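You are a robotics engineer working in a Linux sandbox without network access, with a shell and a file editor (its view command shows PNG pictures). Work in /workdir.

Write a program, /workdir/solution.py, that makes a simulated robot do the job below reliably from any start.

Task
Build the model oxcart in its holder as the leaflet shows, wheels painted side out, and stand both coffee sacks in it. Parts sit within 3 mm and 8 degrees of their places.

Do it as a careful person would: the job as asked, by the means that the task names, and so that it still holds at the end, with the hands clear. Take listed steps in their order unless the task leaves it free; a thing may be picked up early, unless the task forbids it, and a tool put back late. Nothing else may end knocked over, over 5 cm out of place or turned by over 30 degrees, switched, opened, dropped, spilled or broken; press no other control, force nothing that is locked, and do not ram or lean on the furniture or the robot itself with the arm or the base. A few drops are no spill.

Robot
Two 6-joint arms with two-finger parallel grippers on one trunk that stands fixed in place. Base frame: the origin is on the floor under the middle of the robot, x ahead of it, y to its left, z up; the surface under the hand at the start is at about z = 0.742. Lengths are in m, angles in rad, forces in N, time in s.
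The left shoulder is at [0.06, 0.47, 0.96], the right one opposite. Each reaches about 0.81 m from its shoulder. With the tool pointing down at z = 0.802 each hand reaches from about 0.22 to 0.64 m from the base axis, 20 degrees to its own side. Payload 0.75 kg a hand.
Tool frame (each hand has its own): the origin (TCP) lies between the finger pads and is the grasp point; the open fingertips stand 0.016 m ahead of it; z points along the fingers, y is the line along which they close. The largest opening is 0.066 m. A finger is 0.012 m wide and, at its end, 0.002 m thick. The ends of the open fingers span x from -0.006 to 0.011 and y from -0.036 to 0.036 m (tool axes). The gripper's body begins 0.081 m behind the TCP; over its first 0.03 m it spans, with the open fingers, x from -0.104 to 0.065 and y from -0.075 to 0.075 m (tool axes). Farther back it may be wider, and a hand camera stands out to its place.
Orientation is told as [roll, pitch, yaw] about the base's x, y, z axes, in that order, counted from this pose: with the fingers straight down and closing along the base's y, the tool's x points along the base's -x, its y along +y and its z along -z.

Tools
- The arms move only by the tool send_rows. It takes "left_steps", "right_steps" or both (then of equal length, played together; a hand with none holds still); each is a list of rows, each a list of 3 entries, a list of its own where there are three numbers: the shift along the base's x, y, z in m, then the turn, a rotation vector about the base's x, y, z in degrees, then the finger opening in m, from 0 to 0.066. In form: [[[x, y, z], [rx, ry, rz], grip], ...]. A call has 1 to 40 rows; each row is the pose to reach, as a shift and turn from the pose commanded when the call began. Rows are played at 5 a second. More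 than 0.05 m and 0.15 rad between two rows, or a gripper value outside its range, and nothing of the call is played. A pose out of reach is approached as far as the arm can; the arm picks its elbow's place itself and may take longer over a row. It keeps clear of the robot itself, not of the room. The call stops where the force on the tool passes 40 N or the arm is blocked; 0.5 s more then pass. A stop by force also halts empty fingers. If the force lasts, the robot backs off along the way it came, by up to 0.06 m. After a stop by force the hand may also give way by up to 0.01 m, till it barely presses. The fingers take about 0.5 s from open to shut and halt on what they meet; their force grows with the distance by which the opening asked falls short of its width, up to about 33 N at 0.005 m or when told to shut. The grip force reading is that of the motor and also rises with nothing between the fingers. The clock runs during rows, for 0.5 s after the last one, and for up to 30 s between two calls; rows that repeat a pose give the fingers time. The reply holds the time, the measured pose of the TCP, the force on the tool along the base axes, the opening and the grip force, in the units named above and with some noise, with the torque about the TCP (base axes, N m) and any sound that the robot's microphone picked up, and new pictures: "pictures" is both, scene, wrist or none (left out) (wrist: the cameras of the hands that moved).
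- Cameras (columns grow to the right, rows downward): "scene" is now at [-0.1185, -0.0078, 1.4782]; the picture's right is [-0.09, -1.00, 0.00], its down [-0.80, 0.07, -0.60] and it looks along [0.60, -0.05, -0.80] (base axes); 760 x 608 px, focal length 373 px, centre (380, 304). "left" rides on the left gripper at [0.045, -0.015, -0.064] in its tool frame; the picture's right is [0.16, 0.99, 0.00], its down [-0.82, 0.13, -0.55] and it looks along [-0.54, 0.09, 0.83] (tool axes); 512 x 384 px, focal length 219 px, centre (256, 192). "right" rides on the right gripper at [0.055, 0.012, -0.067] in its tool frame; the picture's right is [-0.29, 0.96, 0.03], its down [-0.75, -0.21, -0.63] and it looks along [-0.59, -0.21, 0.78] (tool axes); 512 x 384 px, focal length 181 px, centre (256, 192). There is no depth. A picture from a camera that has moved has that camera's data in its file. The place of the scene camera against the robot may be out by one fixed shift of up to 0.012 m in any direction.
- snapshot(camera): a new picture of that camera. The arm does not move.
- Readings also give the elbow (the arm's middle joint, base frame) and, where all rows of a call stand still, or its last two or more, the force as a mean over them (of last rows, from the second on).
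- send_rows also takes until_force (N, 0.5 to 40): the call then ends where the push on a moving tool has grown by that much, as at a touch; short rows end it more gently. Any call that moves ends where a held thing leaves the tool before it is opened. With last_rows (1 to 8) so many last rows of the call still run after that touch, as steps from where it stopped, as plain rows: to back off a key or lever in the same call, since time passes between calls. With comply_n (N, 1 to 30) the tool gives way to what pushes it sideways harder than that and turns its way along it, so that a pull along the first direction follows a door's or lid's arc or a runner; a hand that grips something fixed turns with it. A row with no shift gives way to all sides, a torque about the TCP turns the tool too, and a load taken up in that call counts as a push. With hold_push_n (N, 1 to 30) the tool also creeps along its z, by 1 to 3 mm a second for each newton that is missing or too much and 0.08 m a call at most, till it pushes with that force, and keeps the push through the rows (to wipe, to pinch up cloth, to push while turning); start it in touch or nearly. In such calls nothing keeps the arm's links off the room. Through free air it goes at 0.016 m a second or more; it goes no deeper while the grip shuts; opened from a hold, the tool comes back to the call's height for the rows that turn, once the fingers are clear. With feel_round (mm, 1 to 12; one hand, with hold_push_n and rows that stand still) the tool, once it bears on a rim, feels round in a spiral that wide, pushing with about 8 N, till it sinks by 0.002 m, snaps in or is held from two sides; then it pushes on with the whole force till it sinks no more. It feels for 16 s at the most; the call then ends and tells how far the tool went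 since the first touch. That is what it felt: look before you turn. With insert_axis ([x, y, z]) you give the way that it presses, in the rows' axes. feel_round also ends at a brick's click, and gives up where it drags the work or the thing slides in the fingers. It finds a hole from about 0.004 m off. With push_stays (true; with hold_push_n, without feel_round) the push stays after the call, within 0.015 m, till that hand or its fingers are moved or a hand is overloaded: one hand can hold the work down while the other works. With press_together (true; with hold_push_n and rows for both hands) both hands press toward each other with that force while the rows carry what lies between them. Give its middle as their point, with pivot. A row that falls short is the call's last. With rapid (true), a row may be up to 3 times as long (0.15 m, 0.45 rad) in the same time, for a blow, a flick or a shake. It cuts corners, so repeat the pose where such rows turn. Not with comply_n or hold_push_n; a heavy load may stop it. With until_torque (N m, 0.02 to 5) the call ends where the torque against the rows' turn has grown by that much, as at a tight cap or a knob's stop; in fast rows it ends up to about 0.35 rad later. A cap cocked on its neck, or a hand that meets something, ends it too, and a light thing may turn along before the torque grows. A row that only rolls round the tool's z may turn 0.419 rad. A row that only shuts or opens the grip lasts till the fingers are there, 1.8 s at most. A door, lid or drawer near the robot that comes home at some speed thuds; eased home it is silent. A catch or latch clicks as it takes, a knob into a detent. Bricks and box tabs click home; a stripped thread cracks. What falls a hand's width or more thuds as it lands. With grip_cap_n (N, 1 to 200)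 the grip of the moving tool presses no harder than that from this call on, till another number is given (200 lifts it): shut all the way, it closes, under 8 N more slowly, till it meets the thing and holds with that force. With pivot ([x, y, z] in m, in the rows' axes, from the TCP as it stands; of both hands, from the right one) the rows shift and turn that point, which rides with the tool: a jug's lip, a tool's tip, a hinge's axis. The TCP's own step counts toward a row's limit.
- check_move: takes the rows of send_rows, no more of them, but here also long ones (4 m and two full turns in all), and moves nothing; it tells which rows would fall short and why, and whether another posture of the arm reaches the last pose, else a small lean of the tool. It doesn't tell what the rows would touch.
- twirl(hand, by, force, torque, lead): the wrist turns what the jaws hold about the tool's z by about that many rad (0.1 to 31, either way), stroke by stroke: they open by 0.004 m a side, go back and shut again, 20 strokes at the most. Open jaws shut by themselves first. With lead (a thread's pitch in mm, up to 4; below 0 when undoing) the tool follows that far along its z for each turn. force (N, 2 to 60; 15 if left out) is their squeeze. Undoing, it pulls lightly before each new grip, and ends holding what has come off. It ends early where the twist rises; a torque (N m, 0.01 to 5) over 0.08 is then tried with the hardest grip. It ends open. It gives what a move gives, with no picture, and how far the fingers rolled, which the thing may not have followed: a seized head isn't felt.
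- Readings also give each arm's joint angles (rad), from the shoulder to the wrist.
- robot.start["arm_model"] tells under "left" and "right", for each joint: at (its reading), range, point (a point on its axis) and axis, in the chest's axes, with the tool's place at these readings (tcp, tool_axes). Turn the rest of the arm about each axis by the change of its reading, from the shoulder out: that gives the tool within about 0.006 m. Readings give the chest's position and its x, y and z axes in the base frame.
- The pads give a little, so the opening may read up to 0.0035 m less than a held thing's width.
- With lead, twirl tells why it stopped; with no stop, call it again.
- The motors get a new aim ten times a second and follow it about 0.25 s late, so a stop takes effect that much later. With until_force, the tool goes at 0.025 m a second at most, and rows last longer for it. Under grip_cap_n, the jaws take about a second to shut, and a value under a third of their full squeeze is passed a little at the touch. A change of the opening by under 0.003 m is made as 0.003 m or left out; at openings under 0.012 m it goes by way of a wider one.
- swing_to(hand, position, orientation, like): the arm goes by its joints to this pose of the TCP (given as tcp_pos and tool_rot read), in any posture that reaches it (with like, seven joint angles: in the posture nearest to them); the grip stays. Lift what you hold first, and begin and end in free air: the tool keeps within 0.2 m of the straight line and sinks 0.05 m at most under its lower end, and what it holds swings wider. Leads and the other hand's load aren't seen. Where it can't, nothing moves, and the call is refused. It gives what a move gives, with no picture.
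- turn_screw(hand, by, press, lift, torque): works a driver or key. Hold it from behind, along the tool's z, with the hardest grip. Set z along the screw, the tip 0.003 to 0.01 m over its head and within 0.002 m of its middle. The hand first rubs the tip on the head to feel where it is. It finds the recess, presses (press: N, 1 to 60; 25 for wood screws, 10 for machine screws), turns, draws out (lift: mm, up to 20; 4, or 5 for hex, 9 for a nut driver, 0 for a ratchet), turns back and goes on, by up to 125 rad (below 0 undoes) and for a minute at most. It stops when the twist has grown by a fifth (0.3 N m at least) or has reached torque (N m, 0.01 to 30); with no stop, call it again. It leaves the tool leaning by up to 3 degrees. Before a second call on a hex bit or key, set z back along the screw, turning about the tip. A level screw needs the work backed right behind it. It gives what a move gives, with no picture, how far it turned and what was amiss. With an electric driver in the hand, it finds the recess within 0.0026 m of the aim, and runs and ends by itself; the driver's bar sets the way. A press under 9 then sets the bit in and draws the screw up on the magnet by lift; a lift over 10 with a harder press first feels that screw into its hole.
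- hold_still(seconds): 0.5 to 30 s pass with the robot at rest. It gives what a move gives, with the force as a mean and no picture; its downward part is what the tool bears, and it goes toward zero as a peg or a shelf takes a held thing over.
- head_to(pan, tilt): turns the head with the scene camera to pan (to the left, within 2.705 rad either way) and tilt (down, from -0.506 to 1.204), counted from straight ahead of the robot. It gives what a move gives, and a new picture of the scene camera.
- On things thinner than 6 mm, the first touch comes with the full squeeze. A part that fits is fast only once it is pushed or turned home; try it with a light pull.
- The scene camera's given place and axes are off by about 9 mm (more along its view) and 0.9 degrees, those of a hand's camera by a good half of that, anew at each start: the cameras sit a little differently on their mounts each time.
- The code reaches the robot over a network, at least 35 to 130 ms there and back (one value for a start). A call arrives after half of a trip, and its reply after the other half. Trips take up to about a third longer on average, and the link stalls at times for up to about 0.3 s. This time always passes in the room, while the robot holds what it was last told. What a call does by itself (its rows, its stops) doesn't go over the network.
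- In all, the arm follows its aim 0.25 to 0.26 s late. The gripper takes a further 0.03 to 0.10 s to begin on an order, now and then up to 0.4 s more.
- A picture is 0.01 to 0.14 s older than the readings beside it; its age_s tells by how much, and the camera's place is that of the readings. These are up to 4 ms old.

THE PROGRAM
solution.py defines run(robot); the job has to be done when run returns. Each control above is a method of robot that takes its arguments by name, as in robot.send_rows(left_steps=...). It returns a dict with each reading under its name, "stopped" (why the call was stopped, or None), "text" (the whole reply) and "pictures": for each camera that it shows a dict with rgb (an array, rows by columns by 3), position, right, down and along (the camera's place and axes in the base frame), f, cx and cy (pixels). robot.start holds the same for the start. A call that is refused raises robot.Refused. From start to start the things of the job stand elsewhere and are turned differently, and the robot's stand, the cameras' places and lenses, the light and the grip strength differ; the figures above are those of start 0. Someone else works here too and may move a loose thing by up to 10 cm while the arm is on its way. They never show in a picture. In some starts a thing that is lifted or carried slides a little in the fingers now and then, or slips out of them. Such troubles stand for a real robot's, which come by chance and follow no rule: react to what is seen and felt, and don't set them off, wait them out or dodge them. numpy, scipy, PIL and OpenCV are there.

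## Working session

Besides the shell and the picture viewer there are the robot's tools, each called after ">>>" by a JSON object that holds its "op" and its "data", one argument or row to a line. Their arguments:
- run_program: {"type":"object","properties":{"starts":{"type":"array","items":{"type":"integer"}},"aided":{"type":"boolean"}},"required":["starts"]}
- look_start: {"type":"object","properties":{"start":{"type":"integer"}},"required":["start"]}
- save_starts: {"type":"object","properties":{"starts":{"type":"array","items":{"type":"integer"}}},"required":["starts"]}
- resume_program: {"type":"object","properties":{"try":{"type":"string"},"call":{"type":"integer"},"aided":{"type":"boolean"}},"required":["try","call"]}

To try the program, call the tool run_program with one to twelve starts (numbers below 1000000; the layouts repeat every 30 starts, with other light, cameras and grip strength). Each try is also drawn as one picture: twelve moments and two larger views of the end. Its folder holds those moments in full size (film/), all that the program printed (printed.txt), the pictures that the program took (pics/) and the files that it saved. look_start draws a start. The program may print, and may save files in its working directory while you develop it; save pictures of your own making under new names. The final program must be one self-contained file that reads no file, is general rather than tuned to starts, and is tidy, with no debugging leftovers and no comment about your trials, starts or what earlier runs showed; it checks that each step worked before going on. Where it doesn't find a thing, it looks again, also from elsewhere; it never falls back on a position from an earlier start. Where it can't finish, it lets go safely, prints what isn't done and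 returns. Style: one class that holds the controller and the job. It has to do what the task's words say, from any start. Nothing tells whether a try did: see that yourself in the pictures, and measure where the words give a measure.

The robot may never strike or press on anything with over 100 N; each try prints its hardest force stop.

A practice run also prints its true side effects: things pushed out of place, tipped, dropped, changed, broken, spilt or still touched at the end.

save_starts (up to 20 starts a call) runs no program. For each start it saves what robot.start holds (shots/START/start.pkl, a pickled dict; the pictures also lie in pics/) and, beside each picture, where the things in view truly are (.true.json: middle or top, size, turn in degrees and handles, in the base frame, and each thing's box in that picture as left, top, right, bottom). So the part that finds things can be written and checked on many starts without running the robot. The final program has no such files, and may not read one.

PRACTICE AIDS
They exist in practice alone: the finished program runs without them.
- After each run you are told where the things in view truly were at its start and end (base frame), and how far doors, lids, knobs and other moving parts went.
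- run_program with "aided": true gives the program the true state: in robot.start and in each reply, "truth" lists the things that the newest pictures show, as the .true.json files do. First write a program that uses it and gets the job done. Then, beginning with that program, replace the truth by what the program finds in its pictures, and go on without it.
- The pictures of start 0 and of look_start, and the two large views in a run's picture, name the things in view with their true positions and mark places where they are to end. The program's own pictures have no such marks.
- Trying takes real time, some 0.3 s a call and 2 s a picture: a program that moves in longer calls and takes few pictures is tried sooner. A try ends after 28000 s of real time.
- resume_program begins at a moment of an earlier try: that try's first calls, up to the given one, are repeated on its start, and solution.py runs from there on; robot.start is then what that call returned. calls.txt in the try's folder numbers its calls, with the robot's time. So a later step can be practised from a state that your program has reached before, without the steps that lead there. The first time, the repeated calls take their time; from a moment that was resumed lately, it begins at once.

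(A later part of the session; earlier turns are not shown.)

```bash
cd /workdir && cat src/50_class.py src/65_find.py
```

```text
# ---------------------------------------------------------------- the controller and the job

SCALE, CART = 0, slice(1, 5)
MOUNT = {"scene": slice(5, 11), "left": slice(11, 17), "right": slice(17, 23)}
OFFSETS = {"left": slice(23, 29), "right": slice(29, 35)}
STRAY = np.array([1.2, 1.0, 1.0, 3.0, 3.0, 3.0]) * 1e-3
# How far a body may be from where it is thought to be, in mm and degrees; in the tool's axes if it is held.
FIXED, SEATED, LYING = (0.01,) * 6, (0.8, 0.8, 0.3, 1.2, 1.2, 3), (3, 3, 1, 0.7, 0.7, 5)
JUST_TAKEN, HELD, LET_GO = (2, 1, 2, 3, 6, 3), (0.8, 0.5, 0.8, 1.5, 3, 1.5), (1.5, 1.5, 2, 3, 3, 4)
# The share of a body's outline that must be found for it to count as seen.
SHOWS = 0.45
# The share of its edges that stand out at all, where many run between faces of one colour.
PLAIN_EDGES = {"post": 0.72}


class Trouble(Exception):
    """A step went wrong; it may be tried again."""


class OxcartBuilder:
    def __init__(self, robot):
        self.robot = robot
        self.rng = np.random.default_rng(1)
        self.arms = {side: Record(side=side, grip=WIDE, held=None, width=0.0, stray=np.zeros(6), way=np.zeros(6, int),
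                                  bias=np.zeros((2, 6))) for side in SIDES}
        self.tuning = np.zeros(35)
        self.tuning[SCALE] = 1
        self.table = 0.742
        self.bodies, self.latest = [], {}
        self.add_body("base plate", np.eye(4), 1)
        self.note(robot.start)
        for arm in self.arms.values():
            arm.aim = arm.read + lead(arm.read).mean(axis=0)
            arm.mount = inverse(links(arm.side, arm.read)[2]) @ self.stated_eye(robot.start["pictures"][arm.side])

    # ------------------------------------------------------------ what is where

    def note(self, reply):
        for side, arm in self.arms.items():
            if side + "_finger_gap" in reply:
                coarse = np.delete(reply[side + "_joint angles"], 2) * READING_SIGNS[side]
                fine = joints_for(side, pose(links(side, coarse)[2][:3, :3], reply[side + "_tcp_pos"]))
                arm.read = fine if np.abs(fine - coarse).max() < 0.004 else coarse
                arm.gap = reply[side + "_finger_gap"]
        return reply

    @property
    def mm(self):
        """One millimetre of the models, in metres."""
        return self.tuning[SCALE] * MM

    def joints(self, arm):
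        return arm.read + self.tuning[OFFSETS[arm.side]] + arm.stray

    def tool(self, arm):
        return links(arm.side, self.joints(arm))[2]

    def where(self, body):
        return self.tool(body.holder) @ body.pose if body.holder else body.pose

    def solid(self, body, frame=None):
        return body.shape, scaled(self.where(body) if frame is None else frame, body.size or self.tuning[SCALE])

    def robot_solids(self, side):
        return arm_solids(side, self.joints(self.arms[side]), self.arms[side].gap)

    def scenery(self, *without):
        return [self.solid(body) for body in self.bodies
                if body.known and not body.holder and not any(body is other for other in without)]

    def obstacles(self, arm):
        return [self.solid(body) for body in self.bodies
                if body.known and body.holder is not arm] + self.robot_solids(OTHER[arm.side])

    def carried(self, stand):
        return [body for body in self.bodies if body.stocked is stand]

    def middle(self, body):
        return apply(self.solid(body)[1], body.shape.middle)

    def room(self, movers, obstacles, far=20.0):
        """The least gap in mm from the movers to the obstacles and the table."""
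        lowest = min(apply(matrix, shape.corners)[:, 2].min() for shape, matrix in movers)
        return clearance(movers, obstacles, min(far, (lowest - self.table) / MM))

    def arm_room(self, arm, joints, obstacles, far=20.0):
        movers = arm_solids(arm.side, joints, arm.gap)[:4]
        if arm.held:
            movers.append(self.solid(arm.held, links(arm.side, joints)[2] @ arm.held.pose))
        return self.room(movers, obstacles, far)

    def add_body(self, kind, frame=None, size=None):
        body = Record(kind=kind, shape=SHAPES[kind], pose=frame, holder=None, known=frame is not None,
                      home=None, entered=None, stocked=None, signs=0, size=size, origin=None, setbacks=0)
        self.bodies.append(body)
        return body

    # ------------------------------------------------------------ moving

    def play(self, arm, aims):
        """Sends joint aims as rows."""
        steps = [arm.aim]
        for joints in aims:
            twist = twist_between(links(arm.side, steps[-1])[2], links(arm.side, joints)[2])
            steps += list(np.linspace(steps[-1], joints, 2 + int(max(norm(twist[:3]) / 0.045, norm(twist[3:]) / 0.14)))[1:])
        for first in range(1, len(steps), 40):
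            part, start = steps[first:first + 40], links(arm.side, arm.aim)[2]
            twists = [twist_between(start, links(arm.side, joints)[2]) for joints in part]
            rows = [[twist[:3].tolist(), (twist[3:] / DEG).tolist(), float(arm.grip)] for twist in twists]
            reply = self.note(self.robot.send_rows(**{arm.side + "_steps": rows}))
            arm.aim = part[-1]
            if reply["stopped"] or np.abs(arm.aim - arm.read).max() > 0.12:
                self.reset_aims()
                raise Trouble(reply["stopped"] or "the arm is held back")

    def follow(self, arm, path, pace=0.03, free=True):
        """Moves along true joint angles, leading each joint by what its friction holds back.

        pace is the tool's way per row. In free air the lag that is left corrects the next move.
        """
        path = np.array([self.joints(arm), *path])
        path = np.vstack([path[:1]] + [np.linspace(a, b, 2 + int(np.abs(b - a).max() / 0.1))[1:]
                                       for a, b in zip(path, path[1:])])
        tools = [links(arm.side, joints)[2] for joints in path]
        twists = np.array([twist_between(a, b) for a, b in zip(tools, tools[1:])])
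        effort = np.r_[0, np.cumsum(np.max([norm(twists[:, :3]) / pace, norm(twists[:, 3:]) / 0.115,
                                            np.abs(np.diff(path, axis=0)).max(axis=1) / 0.16], axis=0) + 1e-6)]
        count = int(effort[-1] + 1.5 * np.sqrt(min(effort[-1], 5))) + 1
        speed = np.minimum(np.minimum(np.arange(count) + 1, count - np.arange(count)), 4)
        wanted = np.array([np.interp(np.cumsum(speed) / speed.sum() * effort[-1], effort, joint) for joint in path.T]).T
        aims, reached, moved = [arm.aim], arm.read.copy(), np.zeros(6, bool)
        for joints in wanted - (path[0] - arm.read):
            moving = np.abs(joints - reached) > np.where(moved & ((joints > reached) == arm.way), 0, 6e-4)
            arm.way = np.where(moving, joints > reached, arm.way)
            aims.append(np.where(moving, joints + np.choose(arm.way, lead(joints) + arm.bias), aims[-1]))
            reached, moved = np.where(moving, joints, reached), moved | moving
        self.play(arm, aims[1:] + aims[-1:])
        if free:
            miss = (reached - arm.read) * moved
            arm.bias = np.clip(arm.bias + miss * np.where(arm.way == [[0], [1]], 0.35, 0.15), -0.012, 0.012)

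    def glide(self, arm, *tools, pace=0.012, free=True):
        """Moves the tool in straight lines."""
        frames = [self.tool(arm)]
        for tool in tools:
            start = frames[-1]
            twist = twist_between(start, tool)
            frames += [nudged(start, twist * u) for u in np.linspace(0, 1, 2 + int(norm(twist[:3]) / 0.01))[1:]]
        path = joints_for(arm.side, np.array(frames), strict=False)
        if norm((links(arm.side, path[-1])[2] - frames[-1])[:3, 3]) > 0.01 or np.abs(np.diff(path, axis=0)).max() > 1:
            raise Trouble("out of reach")
        self.follow(arm, path[1:], pace, free)

    def reach(self, arm, tool, tolerance=1.2):
        """Glides to a pose, and again until the readings are within so many mm of it."""
        for attempt in range(7):
            self.glide(arm, tool, pace=0.008)
            if norm((self.tool(arm) - tool) @ [*FINGER_TIPS, 1]) < tolerance * (1 + attempt / 6) * MM:
                break

    def route(self, arm, goal):
        """Joint angles along a way to the goal that is clear of everything known, grown from both ends."""
        start, obstacles = self.joints(arm), self.obstacles(arm)
        ends = [(joints, self.arm_room(arm, joints, obstacles)) for joints in (start, goal)]
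        lever = np.array([650, 650, 450, 200, 220, 110])

        def is_clear(a, b, care=1.0):
            for joints in self.rng.permutation(np.linspace(a, b, 3 + int(norm((b - a) * lever) / 18))):
                margin = min([18 * care] + [min(0.6 * care * room, room - 1) + 0.08 * care * norm((joints - end) * lever)
                                            for end, room in ends])
                if self.arm_room(arm, joints, obstacles, margin + 1) < margin:
                    return False
            return True

        if is_clear(start, goal):
            return [goal]
        trees = [[start]], [[goal]]
        for attempt in range(600):
            grown, other, care = trees[attempt % 2], trees[1 - attempt % 2], 1 - attempt / 900
            path = grown[0] if attempt < 6 else grown[int(len(grown) * self.rng.uniform() ** 2)]
            tool = links(arm.side, path[-1])[2]
            way = 0.045 * (1 + attempt // 2) * UP if attempt < 6 else 0.025 * (self.rng.normal(size=3) + UP - tool[:3, 2])
            joints = joints_for(arm.side, shift(way) @ tool)
            if not np.abs(joints - path[-1]).max() < 1.2 or attempt > 12 and self.rng.uniform() < 0.4:
                joints = path[-1] + self.rng.uniform(size=6) * self.rng.uniform() * (self.parking(arm) - path[-1])
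            if is_clear(path[-1], joints, care):
                grown.append(path + [joints])
                for far in other[:1] + other[1:][-3:]:
                    if is_clear(joints, far[-1], care):
                        whole = grown[-1] + far[::-1]
                        return (whole[::-1] if attempt % 2 else whole)[1:]
        raise Trouble("no clear way")

    def travel(self, arm, goal):
        try:
            route = self.route(arm, goal)
        except Trouble:
            self.follow(arm, self.route(arm, self.parking(arm)))
            route = self.route(arm, goal)
        fading = np.exp(-norm(goal - self.joints(arm)))
        arm.stray, arm.bias = arm.stray * fading, arm.bias * fading
        self.follow(arm, route)

    def set_grip(self, arm, opening):
        arm.grip = min(opening, WIDE)
        self.play(arm, [arm.aim] * 3)

    def parking(self, arm):
        return np.array([0.0, -0.45, 1.9, 0, 1.4, 0]) + 0.15 * np.sign(SHOULDERS[arm.side][1]) * np.eye(6)[0]

    def park(self, arm):
        if np.abs(self.joints(arm) - self.parking(arm))[:3].max() > 0.1:
            self.travel(arm, self.parking(arm))

    def make_way(self, arm):
        """Parks the other arm, and this one before it if it bars the way."""
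        try:
            self.park(self.arms[OTHER[arm.side]])
        except Trouble:
            self.park(arm)
            self.park(self.arms[OTHER[arm.side]])

    def reset_aims(self):
        """Makes the robot's commanded poses the ones that the rows are counted from."""
        for side, arm in self.arms.items():
            arm.aim = arm.read + lead(arm.read).mean(axis=0)
            tool = links(side, arm.aim)[2]
            r = tool[:3, :3] @ ry(np.pi)
            angles = [np.arctan2(r[2, 1], r[2, 2]), -np.arcsin(r[2, 0]), np.arctan2(r[1, 0], r[0, 0])]
            self.note(self.robot.swing_to(hand=side, position=tool[:3, 3].tolist(), orientation=list(map(float, angles)),
                                          like=np.insert(arm.aim * READING_SIGNS[side], 2, 0).tolist()))
    # ------------------------------------------------------------ finding things

    def chart(self, views, centre=(0, 0, 0), radius=2.0, ceiling=0.03):
        """The spots close below a ceiling on which things may lie, and how sharply each view shows them."""
        cells = np.array(list(itertools.product(range(48, 280), range(-215, 215))))
        cells = cells[norm(cells * 0.003 - centre[:2]) < radius]
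        spots = np.c_[cells * 0.003, np.full(len(cells), self.table)]
        scenery = self.scenery()
        if scenery:
            fall = free_way(scenery, spots + ceiling * UP, spots)
            kept = (fall > 0) & (fall * ceiling < 0.031)
            cells, spots = cells[kept], (spots + np.outer(1 - fall, ceiling * UP))[kept]
        sharp = np.zeros((len(views), len(spots)), np.float32)
        for view, row in zip(views, sharp):
            seen = apply(inverse(view.eye), spots + 0.007 * UP)
            shown = np.flatnonzero((seen[:, 2] > 0.05) & in_frame(view, project(view, seen), 8))
            shown = shown[free_way(scenery + view.robot, view.eye[:3, 3], spots[shown] + 0.007 * UP) == 1]
            row[shown] = view.f * MM / norm(seen[shown])
        return Record(views=views, cells=cells, spots=spots, sharp=sharp)

    def resting(self, shape, rotation, spot):
        """The pose of a shape that lies with its core over a spot."""
        offset = -rotation @ shape.core
        offset[2] = -(shape.corners @ rotation[2]).min()
        return pose(rotation, spot + offset * self.mm)

    def is_vacant(self, shape, frame):
        inner = scaled(frame, self.tuning[SCALE]) @ shift(shape.core) * [0.7, 0.7, 0.7, 1] @ shift(-shape.core)
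        return clearance([(shape, inner)], self.scenery(), 0) > -1

    def search(self, chart, shape, rotations, count=8):
        """The poses on the chart at which the shape matches the views best."""
        stride = 1 if shape.radius < 25 else 2
        keep = (chart.cells % stride == 0).all(axis=1)
        spots, weight = chart.spots[keep], np.minimum(chart.sharp[:, keep], 1)
        weight *= (-chart.sharp[:, keep]).argsort(axis=0).argsort(axis=0) < 6
        if shape.solids[0][1] in ("red", "yellow"):
            height = apply(self.resting(shape, rotations[0], np.zeros(3)), shape.core * self.mm)
            tint = np.zeros(len(spots))
            for view, row in zip(chart.views, weight):
                pixels = (project(view, apply(inverse(view.eye), spots[row > 0] + height)) / 2).astype(int)
                paints = paint_map(view, 2, PAINTS.index(shape.solids[0][1]))
                tint[row > 0] += row[row > 0] * paints[tuple(np.clip(pixels[:, ::-1], 0, np.array(paints.shape) - 1).T)]
            weight *= tint > 38 * weight.sum(axis=0)
        spots, weight = spots[weight.any(axis=0)], weight[:, weight.any(axis=0)]
        ratings = np.zeros((len(rotations), len(spots)))
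        tiles = spots[:, :2] // (0.1 if len(chart.views) > 1 else 0.2) @ [1, 100]
        for tile in np.unique(tiles):
            index = np.flatnonzero(tiles == tile)
            middle = spots[index].mean(axis=0)
            for rotation, rating in zip(rotations, ratings):
                matrix = scaled(self.resting(shape, rotation, middle), self.tuning[SCALE])
                sums = np.zeros((2, len(index)))
                for view, row in zip(chart.views, weight[:, index]):
                    if row.any():
                        step = int(np.clip(round(2.2 * stride * view.f * MM / norm(view.eye[:3, 3] - middle)), 1, 5))
                        offsets = (spots[index[row > 0]] - middle) @ view.eye[:3, :3]
                        sums[:, row > 0] += row[row > 0] * slide_over(view, shape, inverse(view.eye) @ matrix, offsets, step)
                rating[index] = sums[0] / (sums[1] + 0.3)
        found = []
        while len(found) < count and ratings.size and ratings.max() > 0.03:
            which, spot = np.unravel_index(ratings.argmax(), ratings.shape)
            frame = self.resting(shape, rotations[which], spots[spot])
            vacant = self.is_vacant(shape, frame)
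            if vacant:
                found.append(frame)
                self.rated = getattr(self, 'rated', []) + [ratings.max()]  # DEV
            ratings[:, norm(spots - spots[spot]) < (np.clip(0.6 * shape.radius, 12, 30) if vacant else 7) * MM] = 0
        return found

    def best_views(self, views, body):
        return sorted(views, key=lambda view: self.showing(view, body))[-8:]

    def examine(self, body, views, doubt):
        """The best fit of a body near its pose to the views that show it best."""
        views, first, results = self.best_views(views, body), body.pose, []
        for angle in np.arange(0, 22.5, 5.6) if body.shape is SHAPES["wheel"] else [0]:
            body.pose = first @ pose(rz(angle * DEG))
            results += self.fit(views, [(body, doubt)])
        body.pose = first
        return max(results, key=lambda result: result.backing)

    def turn_post(self, post, result):
        """Turns the post's pose by quarter turns till its grooves lie where all views so far show them."""
        post.signs = post.signs + sum(groove_signs(sight) for sight in result.own)
        striped = (post.signs[0] - 0.15 * post.signs[1]) / (post.signs[1] + 0.3)
        quarters = np.argmax(striped + np.roll(striped, -1))
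        post.pose, post.signs = post.pose @ pose(rz(quarters * QUARTER)), np.roll(post.signs, -quarters, axis=1)
        return quarters

    def locate(self, bodies, chart, views, lies):
        """Looks for bodies of one kind on the chart."""
        body = bodies[0]
        shape = ROUGH.get(body.kind, body.shape)
        if body.kind in SEATS:
            shape = make_shape(shape.solids + [(points + part.seat, paint) for part in self.carried(body)
                                               for points, paint in ROUGH.get(part.kind, part.shape).solids])
        rotations = [rz(angle * DEG) @ rotation for rotation, period in lies
                     for angle in np.arange(0, period, min(22.5, 500 / shape.radius))]
        results = []
        self.rated = []  # DEV
        for frame in self.search(chart, shape, rotations, 3 + 2 * len(bodies)):
            trial = Record(**{**vars(body), "pose": frame, "shape": shape if body.kind in SEATS else body.shape})
            results.append(self.examine(trial, views, (3, 3, 1, 0.3, 0.3, 250 / shape.radius)))
        self.tried = results  # DEV
        for result in sorted(results, key=lambda result: 1.5 / np.sqrt(result.count + 1) - result.backing):
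            missing = [body for body in bodies if not body.known]
            if missing and result.score > 0.55 + 1.5 / np.sqrt(result.count + 1) and self.is_vacant(body.shape, result.frame):
                missing[0].pose, missing[0].known = result.frame, True

    def find_stock(self, stand, views):
        """Finds the parts that a stand holds."""
        parts = self.carried(stand) if stand.known else []
        for part in parts:
            part.pose, part.known, part.signs = stand.pose @ shift(np.array(part.seat) * self.mm), True, 0
        for part in parts:
            for _ in range(2):
                result = self.examine(part, views, (1, 1, 0.5, 1, 1, 3))
                part.pose = result.frame
                if part.kind != "post" or not self.turn_post(part, result):
                    break
            part.score = result.score  # DEV
            if result.score < 0.3:
                part.stocked, part.known = None, False

    def seek(self, body):
        """Looks for a body: where it was, round about, then all over the table."""
        sought = body.stocked or body
        for other in [sought] + self.carried(sought):
            other.known = False
        for far in (False, True)[sought.pose is None:]:
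            centre, radius = (np.zeros(3), 2.0) if far else (self.middle(sought), 0.16)
            views = list(self.tour(1.0)) if far else self.views_of(centre, 0.2, [sought])
            if not far and sought.kind not in SEATS and self.examine(sought, views, LET_GO).score > 0.7:
                sought.known = self.look(sought, views, LET_GO)
            for ceiling in (0.03, 0.1):
                if not sought.known:
                    sought.entered, sought.signs = None, 0
                    self.locate([sought], self.chart(views, centre, radius, ceiling), views, LIES[sought.kind])
            if sought.known:
                self.find_stock(sought, views)
                break
        if not body.known:
            raise Trouble(f"the {body.kind} is lost")

    def take_stock(self, views):
        """Finds the stands with their parts, then the loose parts."""
        for kind, seats in SEATS.items():
            stand = self.add_body(kind)
            for name, seat in seats:
                part = self.add_body(name)
                part.stocked, part.seat = stand, seat
            for some in (views[:1], views):
                if not stand.known:
                    self.locate([stand], self.chart(some), views, LIES[kind])
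            self.find_stock(stand, views)
        for group in ({"wheel": 2, "yoke": 1, "sack": 2}, {"collar": 2, "pin": 3}):
            chart = self.chart(views)
            for kind, count in group.items():
                self.locate([self.add_body(kind) for _ in range(count)], chart, views, LIES[kind][:1])
        self.outline_table()

    def outline_table(self):
        """Notes the part of the table that is sure to be there: that between the things on it."""
        feet = np.vstack([apply(matrix, shape.corners) for shape, matrix in self.scenery()])
        self.tabletop = ConvexHull(feet[feet[:, 2] < self.table + 0.01, :2]).equations
```

```bash
cd /workdir && cat src/70_plan.py
```

```text
    # ------------------------------------------------------------ planning

    def goal_frame(self, target, height=0.0):
        return self.cart.pose @ pose(target.rotation, (target.place + height * target.way) * self.mm)

    def ghosts(self):
        """The room that the parts still to come will take up, the wheels' way on included."""
        return [(SHAPES[target.kind], scaled(self.goal_frame(target, height), self.tuning[SCALE]))
                for target in LEAFLET if not self.part_at(target)
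                for height in (range(0, 70, 13) if target.kind == "wheel" else [0])]

    def part_at(self, target):
        return next((body for body in self.bodies if body.home is target), None)

    @staticmethod
    def symmetries(kind):
        return np.array([pose(rz(2 * np.pi * k / SYMMETRY[kind])) for k in range(SYMMETRY[kind])])

    def grips(self, body):
        """The tool's poses on the body; the last one is the present grip if it is held."""
        points, tools, widths, costs = GRIPS[body.kind]
        tools, widths = tools.copy(), widths * self.mm
        tools[:, :3, 3] += points * self.mm
        if body.holder:
            tools, widths, costs = np.r_[tools, [inverse(body.pose)]], np.r_[widths, body.holder.width], np.r_[costs, 0]
        return Record(tools=tools, widths=widths, costs=costs, slop=1.5 * (np.arange(len(tools)) >= len(points)))

    def options(self, body, grips, frames, costs=0.0, shifts=np.zeros((1, 3)), care=1.0):
        """Every way in which an arm reaches the body at these poses, each pose moved by each shift."""
        turned = np.array(frames)[:, None] @ self.symmetries(body.kind)
        tools = turned[:, :, None] @ grips.tools
        up, height = tools[..., 2, :3], (tools[..., 2, 3] - self.table) / MM
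        palm = height + (up @ SHAPES["palm"].corners.T).min(axis=-1)
        up = np.where([0, 1, 0], -np.abs(up), up)
        tips = height + (up @ SHAPES["finger"].corners.T).min(axis=-1) + up[..., 1] * (grips.widths / MM / 2 + 4)
        floor = min(apply(self.solid(body, frames[0])[1], body.shape.corners)[:, 2].min() - self.table, 0) / MM
        frame, variant, grip = np.nonzero((palm > floor + 4 - grips.slop) & (tips > floor - 3 * grips.slop))
        cost = (costs + np.zeros(len(frames)))[frame] + grips.costs[grip] + 0.1 * np.maximum(12 - palm[frame, variant, grip], 0)
        tools = np.repeat(tools[frame, variant, grip][:, None], len(shifts), axis=1)
        tools[..., :3, 3] += shifts
        cost = cost[:, None] + care * np.array([strain(joints_for(side, tools)) for side in SIDES])
        side, row, moved = np.nonzero(np.isfinite(cost))
        return Record(side=side, grip=grip[row], frame=frame[row], tool=tools[row, moved], cost=cost[side, row, moved],
                      station=frame[row] * len(shifts) + moved, stations=len(frames) * len(shifts), steps={})

    def free_spots(self, body):
        """Spots of the table on which the body is out of the way, the best first."""
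        spots = np.array(list(itertools.product(np.arange(0.2, 0.56, 0.025), np.arange(-0.5, 0.51, 0.025), [0])))
        spots = spots[(spots[:, :2] @ self.tabletop[:, :2].T + self.tabletop[:, 2] < -body.shape.radius * MM).all(axis=1)]
        space = np.min([distance_to(shape, apply(np.linalg.inv(matrix), spots + (self.table + height) * UP))
                        for shape, matrix in self.scenery(body) + self.ghosts() for height in (0.005, 0.07)], axis=0)
        space = space - body.shape.radius
        merit = np.minimum(space, 50) + self.rng.uniform(0, 25, len(spots)) - 25 * np.abs(spots[:, 1])
        return spots[np.argsort(-merit)[:45]]

    def rest_options(self, body, grips):
        """The ways to lay the body down on a free spot of the table."""
        lies = [(rz(angle * DEG) @ rotation, 3 * number) for number, (rotation, period) in
                enumerate(LIES[body.kind][:2 if body.kind == "collar" else 1]) for angle in range(0, period, 20)]
        dislike = 8 * (body.kind in ("post", "side board", "end board"))
        return self.options(body, grips, [self.resting(body.shape, rotation, self.table * UP) for rotation, _ in lies],
                            np.array([cost + dislike for _, cost in lies]), self.free_spots(body))

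    def hand_room(self, side, tool, gap, obstacles):
        """The room in mm round the fingers and round the rest of the arm."""
        joints = joints_for(side, tool)
        if not np.isfinite(joints).all():
            return -99, -99
        solids = arm_solids(side, joints, gap)
        return clearance(solids[:2], obstacles, 4), self.room(solids[2:4], obstacles, 12)

    def way_out(self, side, tool, gap, obstacles, ways, slop, load=None, hindrances=()):
        """The first of the ways (lists of shifts) that is clear for hand and load, and a cost for how tight it is."""
        for shifts in ways:
            cost, joints = 0.0, joints_for(side, np.array([tool, shift(shifts[-1]) @ tool]))
            stops = np.vstack([np.linspace(a, b, 2 + int(norm(b - a) / 0.012))
                               for a, b in zip([0.003 * unit(shifts[0]), *shifts], shifts)])
            for stop in stops if np.abs(joints[1] - joints[0]).max() < 0.8 else ():
                fingers, palm = self.hand_room(side, shift(stop) @ tool, gap, obstacles)
                if fingers < 1 - slop or palm < 4 - slop or (
                        load and clearance([(load[0], shift(stop) @ load[1])], hindrances, 3) < 1):
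                    break
                cost = max(cost, 0.7 * max(2.5 - fingers, 0) + 0.2 * (12 - palm))
            else:
                if np.abs(joints[1] - joints[0]).max() < 0.8:
                    return shifts, cost
        return None, np.inf

    def station(self, body, grips, options, index, obstacles, target=None, taking=False):
        """Works out one option: how the hand comes and goes, both empty and loaded."""
        side, grip, tool = SIDES[options.side[index]], options.grip[index], options.tool[index]
        step = Record(action=self.pick if taking else self.fit_in if target else self.lay_down, arm=self.arms[side],
                      tool=tool, frame=tool @ inverse(grips.tools[grip]), width=grips.widths[grip], cost=np.inf,
                      target=target, drop=target.drops[options.frame[index]] if target and not taking else 0)
        solid, slop = self.solid(body, step.frame), grips.slop[grip]
        back, level = -tool[:3, 2], unit(-tool[:3, 2] * [1, 1, 0])
        ways = [[0.04 * back], [0.04 * UP], [0.04 * unit(back + level)], [0.018 * back, 0.018 * back + 0.04 * UP]]
        for slack, dislike in ((0.007, 0), (0.004, 1)) if taking else ((0.005, 0), (0.003, 0.5)):
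            step.opening = min(step.width + 2 * slack, WIDE)
            fingers, palm = self.hand_room(side, tool, step.opening, obstacles + [solid])
            if fingers > -0.5 - slop and palm > 4 - slop:
                step.empty, cost = self.way_out(side, tool, step.opening, obstacles + [solid], ways[:3 if taking else 4], slop)
                step.cost = cost + dislike
                if np.isfinite(cost):
                    break
        if np.isfinite(step.cost):
            ways = [[0.035 * UP], *([0.007 * UP, 0.01 * UP + 0.06 * rz(a) @ level] for a in (0, -0.8, 0.8))]
            hindrances = obstacles
            if target:
                way = self.cart.pose[:3, :3] @ target.way
                inside = max((self.goal_frame(target, target.depth) - step.frame)[:3, 3] @ way, 0)
                ways = [[(inside + 0.016) * way], [(inside + 0.003) * way, (inside + 0.005) * way + 0.025 * UP]]
                hindrances = self.scenery(body, self.cart, *(other for other in self.bodies if other.home))
            elif body.stocked and taking:
                ways, hindrances = ways[:1], []
            step.loaded, cost = self.way_out(side, tool, step.width, obstacles, ways, slop, solid, hindrances)
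            step.cost += cost / 2
        return step

    def meeting(self, body, grips, giver, given, variant, taken):
        """Works out where and how one hand passes the body to the other."""
        sides = SIDES[giver], SIDES[1 - giver]
        tools = grips.tools[given], self.symmetries(body.kind)[variant] @ grips.tools[taken]
        gaps = np.minimum(grips.widths[[given, taken]] + [0.01, 0.014], WIDE)
        step = Record(action=self.hand_over, arm=self.arms[sides[1]], width=grips.widths[taken], opening=gaps[1], cost=np.inf)
        for backs in ((0, 0), (0, 0.012), (0.012, 0), (0, 0.035), (0.035, 0)):
            first, second = (fingers_at(tool @ shift(-back * Z), gap) + [(SHAPES["palm"], scaled(tool @ shift(-back * Z)))]
                             for tool, gap, back in zip(tools, gaps, backs))
            if clearance(first, second, 7) < 6 - grips.slop[given] or clearance(second, [self.solid(body, np.eye(4))], 3) < 2:
                return step
        frames = np.array([pose(turn(unit(self.rng.normal(size=3)) * self.rng.uniform(0, 1) ** 0.4 * np.pi)) for _ in range(800)] * 8)
        frames[:, :3, 3] = self.rng.uniform([0.2, -0.25, 0.08], [0.42, 0.25, 0.24], (len(frames), 3)) + self.table * UP
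        joints = [joints_for(side, frames @ tool) for side, tool in zip(sides, tools)]
        over = apply(inverse(self.cart.pose), frames[:, :3, 3])
        cost = sum(strain(joints_for(side, frames @ tool @ shift(-back * Z)))
                   for side, tool in zip(sides, tools) for back in (0, 0.04))
        cost += 8 * (frames[:, 2, 3] - self.table) + 0.7 * ((np.abs(over[:, 1]) < 0.08) & (over[:, 0] > -0.24))
        cost += 0.15 * sum(np.nan_to_num(np.abs(angles[:, 3])) for angles in joints)
        for index in np.argsort(cost)[:40]:
            if np.isfinite(cost[index]) and all(self.room(arm_solids(side, angles[index], WIDE)[:4], self.scenery(body), 26) > 25
                                                for side, angles in zip(sides, joints)):
                if self.room([self.solid(body, frames[index])], self.scenery(body), 26) > 25:
                    step.frame, step.tool, step.cost = frames[index], frames[index] @ tools[1], max(cost[index] - 3, 0) / 2
                    step.empty = [-0.04 * step.tool[:3, 2]]
                    break
        return step

    def choices(self, body, target):
        """All that may be done with the body on its way to the target."""
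        grips = self.grips(body)
        lay = self.rest_options(body, grips)
        turned = self.symmetries(body.kind)[:, None] @ grips.tools
        facing = dot(grips.tools[:, None, None, :3, 2], turned[..., :3, 2])
        apart = norm((grips.tools[:, None, None] - turned) @ [*FINGER_TIPS, 1])
        passing = np.where((facing < 0.35) & (apart > 0.02), 7 + 2 * np.maximum(facing + 0.4, 0) + grips.costs, np.inf)
        passing[..., grips.slop > 0] = np.inf
        take = Record(**{**vars(lay), "cost": self.taking_cost(lay) + np.where(grips.slop[lay.grip] > 0, np.inf, 6), "steps": {}})
        fit = self.options(body, grips, [self.goal_frame(target, drop) for drop in target.drops], np.array(target.drops) / 8, care=2.5)
        return Record(grips=grips, lay=lay, take=take, fit=fit, passing=np.array([passing, passing]), meetings={})

    @staticmethod
    def taking_cost(options):
        """A camera that hangs below the fingers sees little of what they are to take."""
        return options.cost + 1.5 * np.maximum(-options.tool[:, 2, 0], 0)

    @staticmethod
    def prospects(choices):
        """The cost still to come for each hand and grip, and for each place of rest, by the number of new grips."""
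        lay, take, fit = choices.lay, choices.take, choices.fit
        holds, rests = [np.full((2, len(choices.grips.tools)), np.inf)], []
        np.minimum.at(holds[0], (fit.side, fit.grip), fit.cost)
        for _ in range(REGRIPS):
            rests.append(np.full(lay.stations, np.inf))
            np.minimum.at(rests[-1], take.station, take.cost + holds[-1][take.side, take.grip])
            hold = np.minimum(holds[-1], (choices.passing + holds[-1][::-1, None, None]).min(axis=(2, 3)))
            np.minimum.at(hold.ravel(), lay.side * hold.shape[1] + lay.grip, lay.cost + rests[-1][lay.station])
            holds.append(hold)
        return holds, rests

    def plan(self, body, target, aside=False):
        """The cheapest clear chain of steps that takes the body to the target, by way of the table if aside."""
        choices = self.choices(body, target)
        grips, lay, take, fit = choices.grips, choices.lay, choices.take, choices.fit
        first = self.options(body, grips, [self.where(body)])
        first.cost = self.taking_cost(first)
        near, later = self.scenery(body), self.scenery(body) + self.ghosts()

        def choose(options, costs, *details):
            index = costs.argmin() if len(costs) else None
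            if index is None or not np.isfinite(costs[index]):
                raise Trouble("no way to bring the " + body.kind)
            if index not in options.steps:
                options.steps[index] = self.station(body, grips, options, index, *details)
                options.cost[index] += options.steps[index].cost
                surprises.append(options.steps[index].cost)
            chain.append(options.steps[index])
            return options.side[index], options.grip[index], options.station[index]

        for tries in range(1500):
            (holds, rests), chain, surprises = self.prospects(choices), [], [0.0]
            if aside:
                holds[-1][:] = np.inf
                np.minimum.at(holds[-1], (lay.side, lay.grip), lay.cost + rests[-1][lay.station])
            if body.holder:
                side, grip = SIDES.index(body.holder.side), len(grips.tools) - 1
            else:
                side, grip, _ = choose(first, first.cost + holds[-1][first.side, first.grip], near, body.entered, True)
            for left in range(REGRIPS - 1, -2, -1):
                if np.isinf(sum(surprises)):
                    break
                fitting = np.where((fit.side == side) & (fit.grip == grip), fit.cost, np.inf)
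                forced = aside and left == REGRIPS - 1
                if left < 0 or not forced and holds[0][side, grip] <= holds[left + 1][side, grip]:
                    choose(fit, fitting, near, target)
                    break
                laying = np.where((lay.side == side) & (lay.grip == grip), lay.cost + rests[left][lay.station], np.inf)
                passing = choices.passing[side, grip] + holds[left][1 - side]
                if forced or laying.min(initial=np.inf) <= passing.min():
                    spot = choose(lay, laying, near)[2]
                    side, grip, _ = choose(take, np.where(take.station == spot, take.cost + holds[left][take.side, take.grip],
                                                          np.inf), later if aside else near, None, True)
                else:
                    key = (side, grip, *np.unravel_index(passing.argmin(), passing.shape))
                    if key not in choices.meetings:
                        choices.meetings[key] = self.meeting(body, grips, *key)
                        choices.passing[key] += choices.meetings[key].cost
                        surprises.append(choices.meetings[key].cost)
                    chain.append(choices.meetings[key])
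                    side, grip = 1 - side, key[3]
            if sum(surprises) <= 0.3 + 0.02 * tries:
                self.tries = tries  # DEV
                return chain
        raise Trouble("no way to bring the " + body.kind)

    def rough_room(self, tools, gap, obstacles, far=15.0):
        """About how much room in mm the hand has at each of many poses."""
        hand = fingers_at(np.eye(4), gap) + [(SHAPES["palm"], scaled(np.eye(4)))]
        probes = np.vstack([apply(matrix, np.r_[shape.corners, shape.probes[::12]]) for shape, matrix in hand])
        points = probes @ tools[:, :3, :3].transpose(0, 2, 1) + tools[:, None, :3, 3]
        room = np.minimum((points[..., 2] - self.table) / MM, far)
        for shape, matrix in obstacles:
            local = apply(np.linalg.inv(matrix), points)
            near = (np.abs(local - shape.middle) < shape.half + far).all(axis=-1)
            room[near] = np.minimum(room[near], distance_to(shape, local[near]))
        return room[:, probes[:, 2] < 0].min(axis=1)

    def touches(self, tools, stroke, obstacles):
        """The arms and tool poses from which the shut hand can make a stroke, those with most room first."""
        found = []
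        for side in SIDES:
            cost = sum(strain(joints_for(side, shift(way) @ tools)) / 2 for way in (0, stroke)) + 2 * np.maximum(-tools[:, 2, 0], 0)
            index = np.flatnonzero(np.isfinite(cost))[:800]
            rooms = np.minimum(*(self.rough_room(shift(way) @ tools[index], 0, obstacles) for way in (0, stroke)))
            found += [(cost[k] - room, side, k) for k, room in zip(index, rooms) if room > 2]
        return [(self.arms[side], tools[k]) for _, side, k in sorted(found)[:12]]

    def plan_drag(self, body, strokes):
        """How the shut fingers can draw a body over the table by one of the strokes, the earlier the better."""
        group = [body] + self.carried(body)
        solid, obstacles, others = self.solid(body), self.scenery(body), self.scenery(*group)
        points = apply(solid[1], body.shape.core + np.outer((0, 50, -50) if body.kind == "yoke" else 0, X))
        points[:, 2] = apply(solid[1], body.shape.corners)[:, 2].min() + (0.011 if body.shape.radius > 40 else 0.003)
        hooked = body.kind == "collar" and abs(body.pose[2, 2]) > 0.9
        angles = self.rng.uniform([-np.pi, 0, -np.pi], [np.pi, 1, np.pi], (20000, 3))
        axes = np.array([pose(aim(heading, lean ** 0.6, roll)) for heading, lean, roll in angles]) @ shift(-FINGER_ENDS)
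        for stroke, point in itertools.product(strokes, points):
            if clearance([(body.shape, shift(u * stroke + 0.003 * UP) @ solid[1]) for u in np.linspace(0.2, 1, 5)], others, 1) < 0:
                continue
            behind = 0 if hooked else 0.207 - 0.2 * free_way([solid], point - 0.2 * unit(stroke), [point])[0]
            for arm, tool in self.touches(shift(point - behind * unit(stroke)) @ axes, stroke, others):
                for _ in range(0 if hooked else 20):
                    if clearance(fingers_at(tool, 0), [self.solid(other) for other in group], 4) < 3:
                        tool = shift(-0.003 * unit(stroke)) @ tool
                ways = [[0.008 * UP, 0.008 * UP + 0.03 * way] for way in (UP, -tool[:3, 2], unit(stroke))]
                empty = self.way_out(arm.side, tool, 0, obstacles, ways, 1.5)[0]
                if empty and self.way_out(arm.side, tool, 0, others, [[stroke, *(stroke + empty)]], 1.5)[0]:
                    return Record(action=self.drag, arm=arm, tool=tool, frame=body.pose, stroke=stroke, empty=empty, cost=0)
        raise Trouble("no way to reach the " + body.kind)

    def strokes_into_the_open(self, body):
        """Shifts of a body over the table, first those that bring it nearer to an arm and clear of the rest."""
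        strokes = np.array([rz(angle * DEG) @ [length, 0, 0] for length in (0.07, 0.045, 0.025) for angle in range(0, 360, 20)])
        core, obstacles, merits = apply(self.solid(body)[1], body.shape.core), self.scenery(body), []
        axes = [pose(aim(heading * DEG, lean * DEG)) for heading in range(0, 360, 15) for lean in (5, 20, 30, 40, 50)]
        for stroke in strokes:
            tools = shift(core + stroke) @ axes @ shift(-FINGER_TIPS)
            tools = tools[np.isfinite([joints_for(side, tools) for side in SIDES]).any(axis=(0, 2))]
            merits.append(np.exp(self.rough_room(tools, 0.03, obstacles, 10) / 4).sum() * self.rng.uniform(1, 1.3))
        return strokes[np.argsort(merits)[::-1]]

    def hindrance(self, body, target):
        """The loose thing beside the target but for which the body could be brought there, if there is one."""
        way = [self.solid(body, self.goal_frame(target, height)) for height in (0, target.depth + 10)]
        loose = [other for other in self.bodies if other.kind in LIES and other.known
                 and other is not body and not (other.entered or other.stocked)]
        gaps = [clearance(way, [self.solid(other)], 60) for other in loose]
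        for other in (loose[index] for index in np.argsort(gaps) if gaps[index] < 50):
            group = [other] + self.carried(other)
            for member in group:
                member.known = False
            try:
                self.plan(body, target)
                return other
            except Trouble:
                continue
            finally:
                for member in group:
                    member.known = True
        return None

    def strokes_aside(self, stand):
        """Short shifts that take a stand away from the growing cart but leave it about where it stood."""
        if stand.origin is None:
            stand.origin = self.middle(stand)
        solids, ghosts = [self.solid(body) for body in [stand] + self.carried(stand)], self.ghosts()
        strokes = [rz(angle * DEG) @ [length, 0, 0] for length in (0.028, 0.016) for angle in range(0, 360, 15)]
        strokes = [stroke for stroke in strokes if norm(self.middle(stand) + stroke - stand.origin) < 0.045]
        gains = np.array([clearance([(shape, shift(stroke) @ matrix) for shape, matrix in solids], ghosts, 80) for stroke in strokes])
        return [strokes[index] for index in np.argsort(-gains) if gains[index] > clearance(solids, ghosts, 80) + 4]

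    def effort(self, body, ghosts):
        """The least cost of taking the body in one of the plainest ways."""
        grips, obstacles, least = self.grips(body), self.scenery(body) + ghosts, np.inf
        options = self.options(body, grips, [body.pose])
        costs = self.taking_cost(options)
        for index in np.argsort(costs)[:40]:
            if costs[index] < least:
                least = min(least, costs[index] + self.station(body, grips, options, index, obstacles, None, True).cost)
        return least

    def choose_part(self, target):
        """The free part for the target that leaves the best ones for the like targets."""
        targets = [target] + [other for other in LEAFLET
                              if other.kind == target.kind and other is not target and not self.part_at(other)]
        bodies = [body for body in self.bodies if body.kind == target.kind and not body.home]
        costs = np.full((len(targets), len(bodies)), 60.0)
        for row, other in zip(costs, targets):
            choices = self.choices(bodies[0], other)
            hold = self.prospects(choices)[0][2]
            for number, body in enumerate(bodies):
                if body.known:
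                    first = self.options(body, choices.grips, [self.where(body)])
                    row[number] = (self.taking_cost(first) + hold[first.side, first.grip]).min(initial=60)
        costs[0] = 1.01 * costs[0] + [8 * body.setbacks - 99 * (bool(body.holder) or body.entered is target) for body in bodies]
        costs[0] += [20 * bool(body.stocked and np.isinf(self.effort(body, []))) for body in bodies]
        return bodies[min(itertools.permutations(range(len(bodies))), key=lambda order: costs[:, order].trace())[0]]

    def will_be_shut_in(self, body):
        """Whether the growing cart would hit the body or make it hard to take."""
        ghosts = self.ghosts()
        return clearance([self.solid(body)], ghosts) < 12 or not self.effort(body, ghosts) < self.effort(body, []) + 1.5
```

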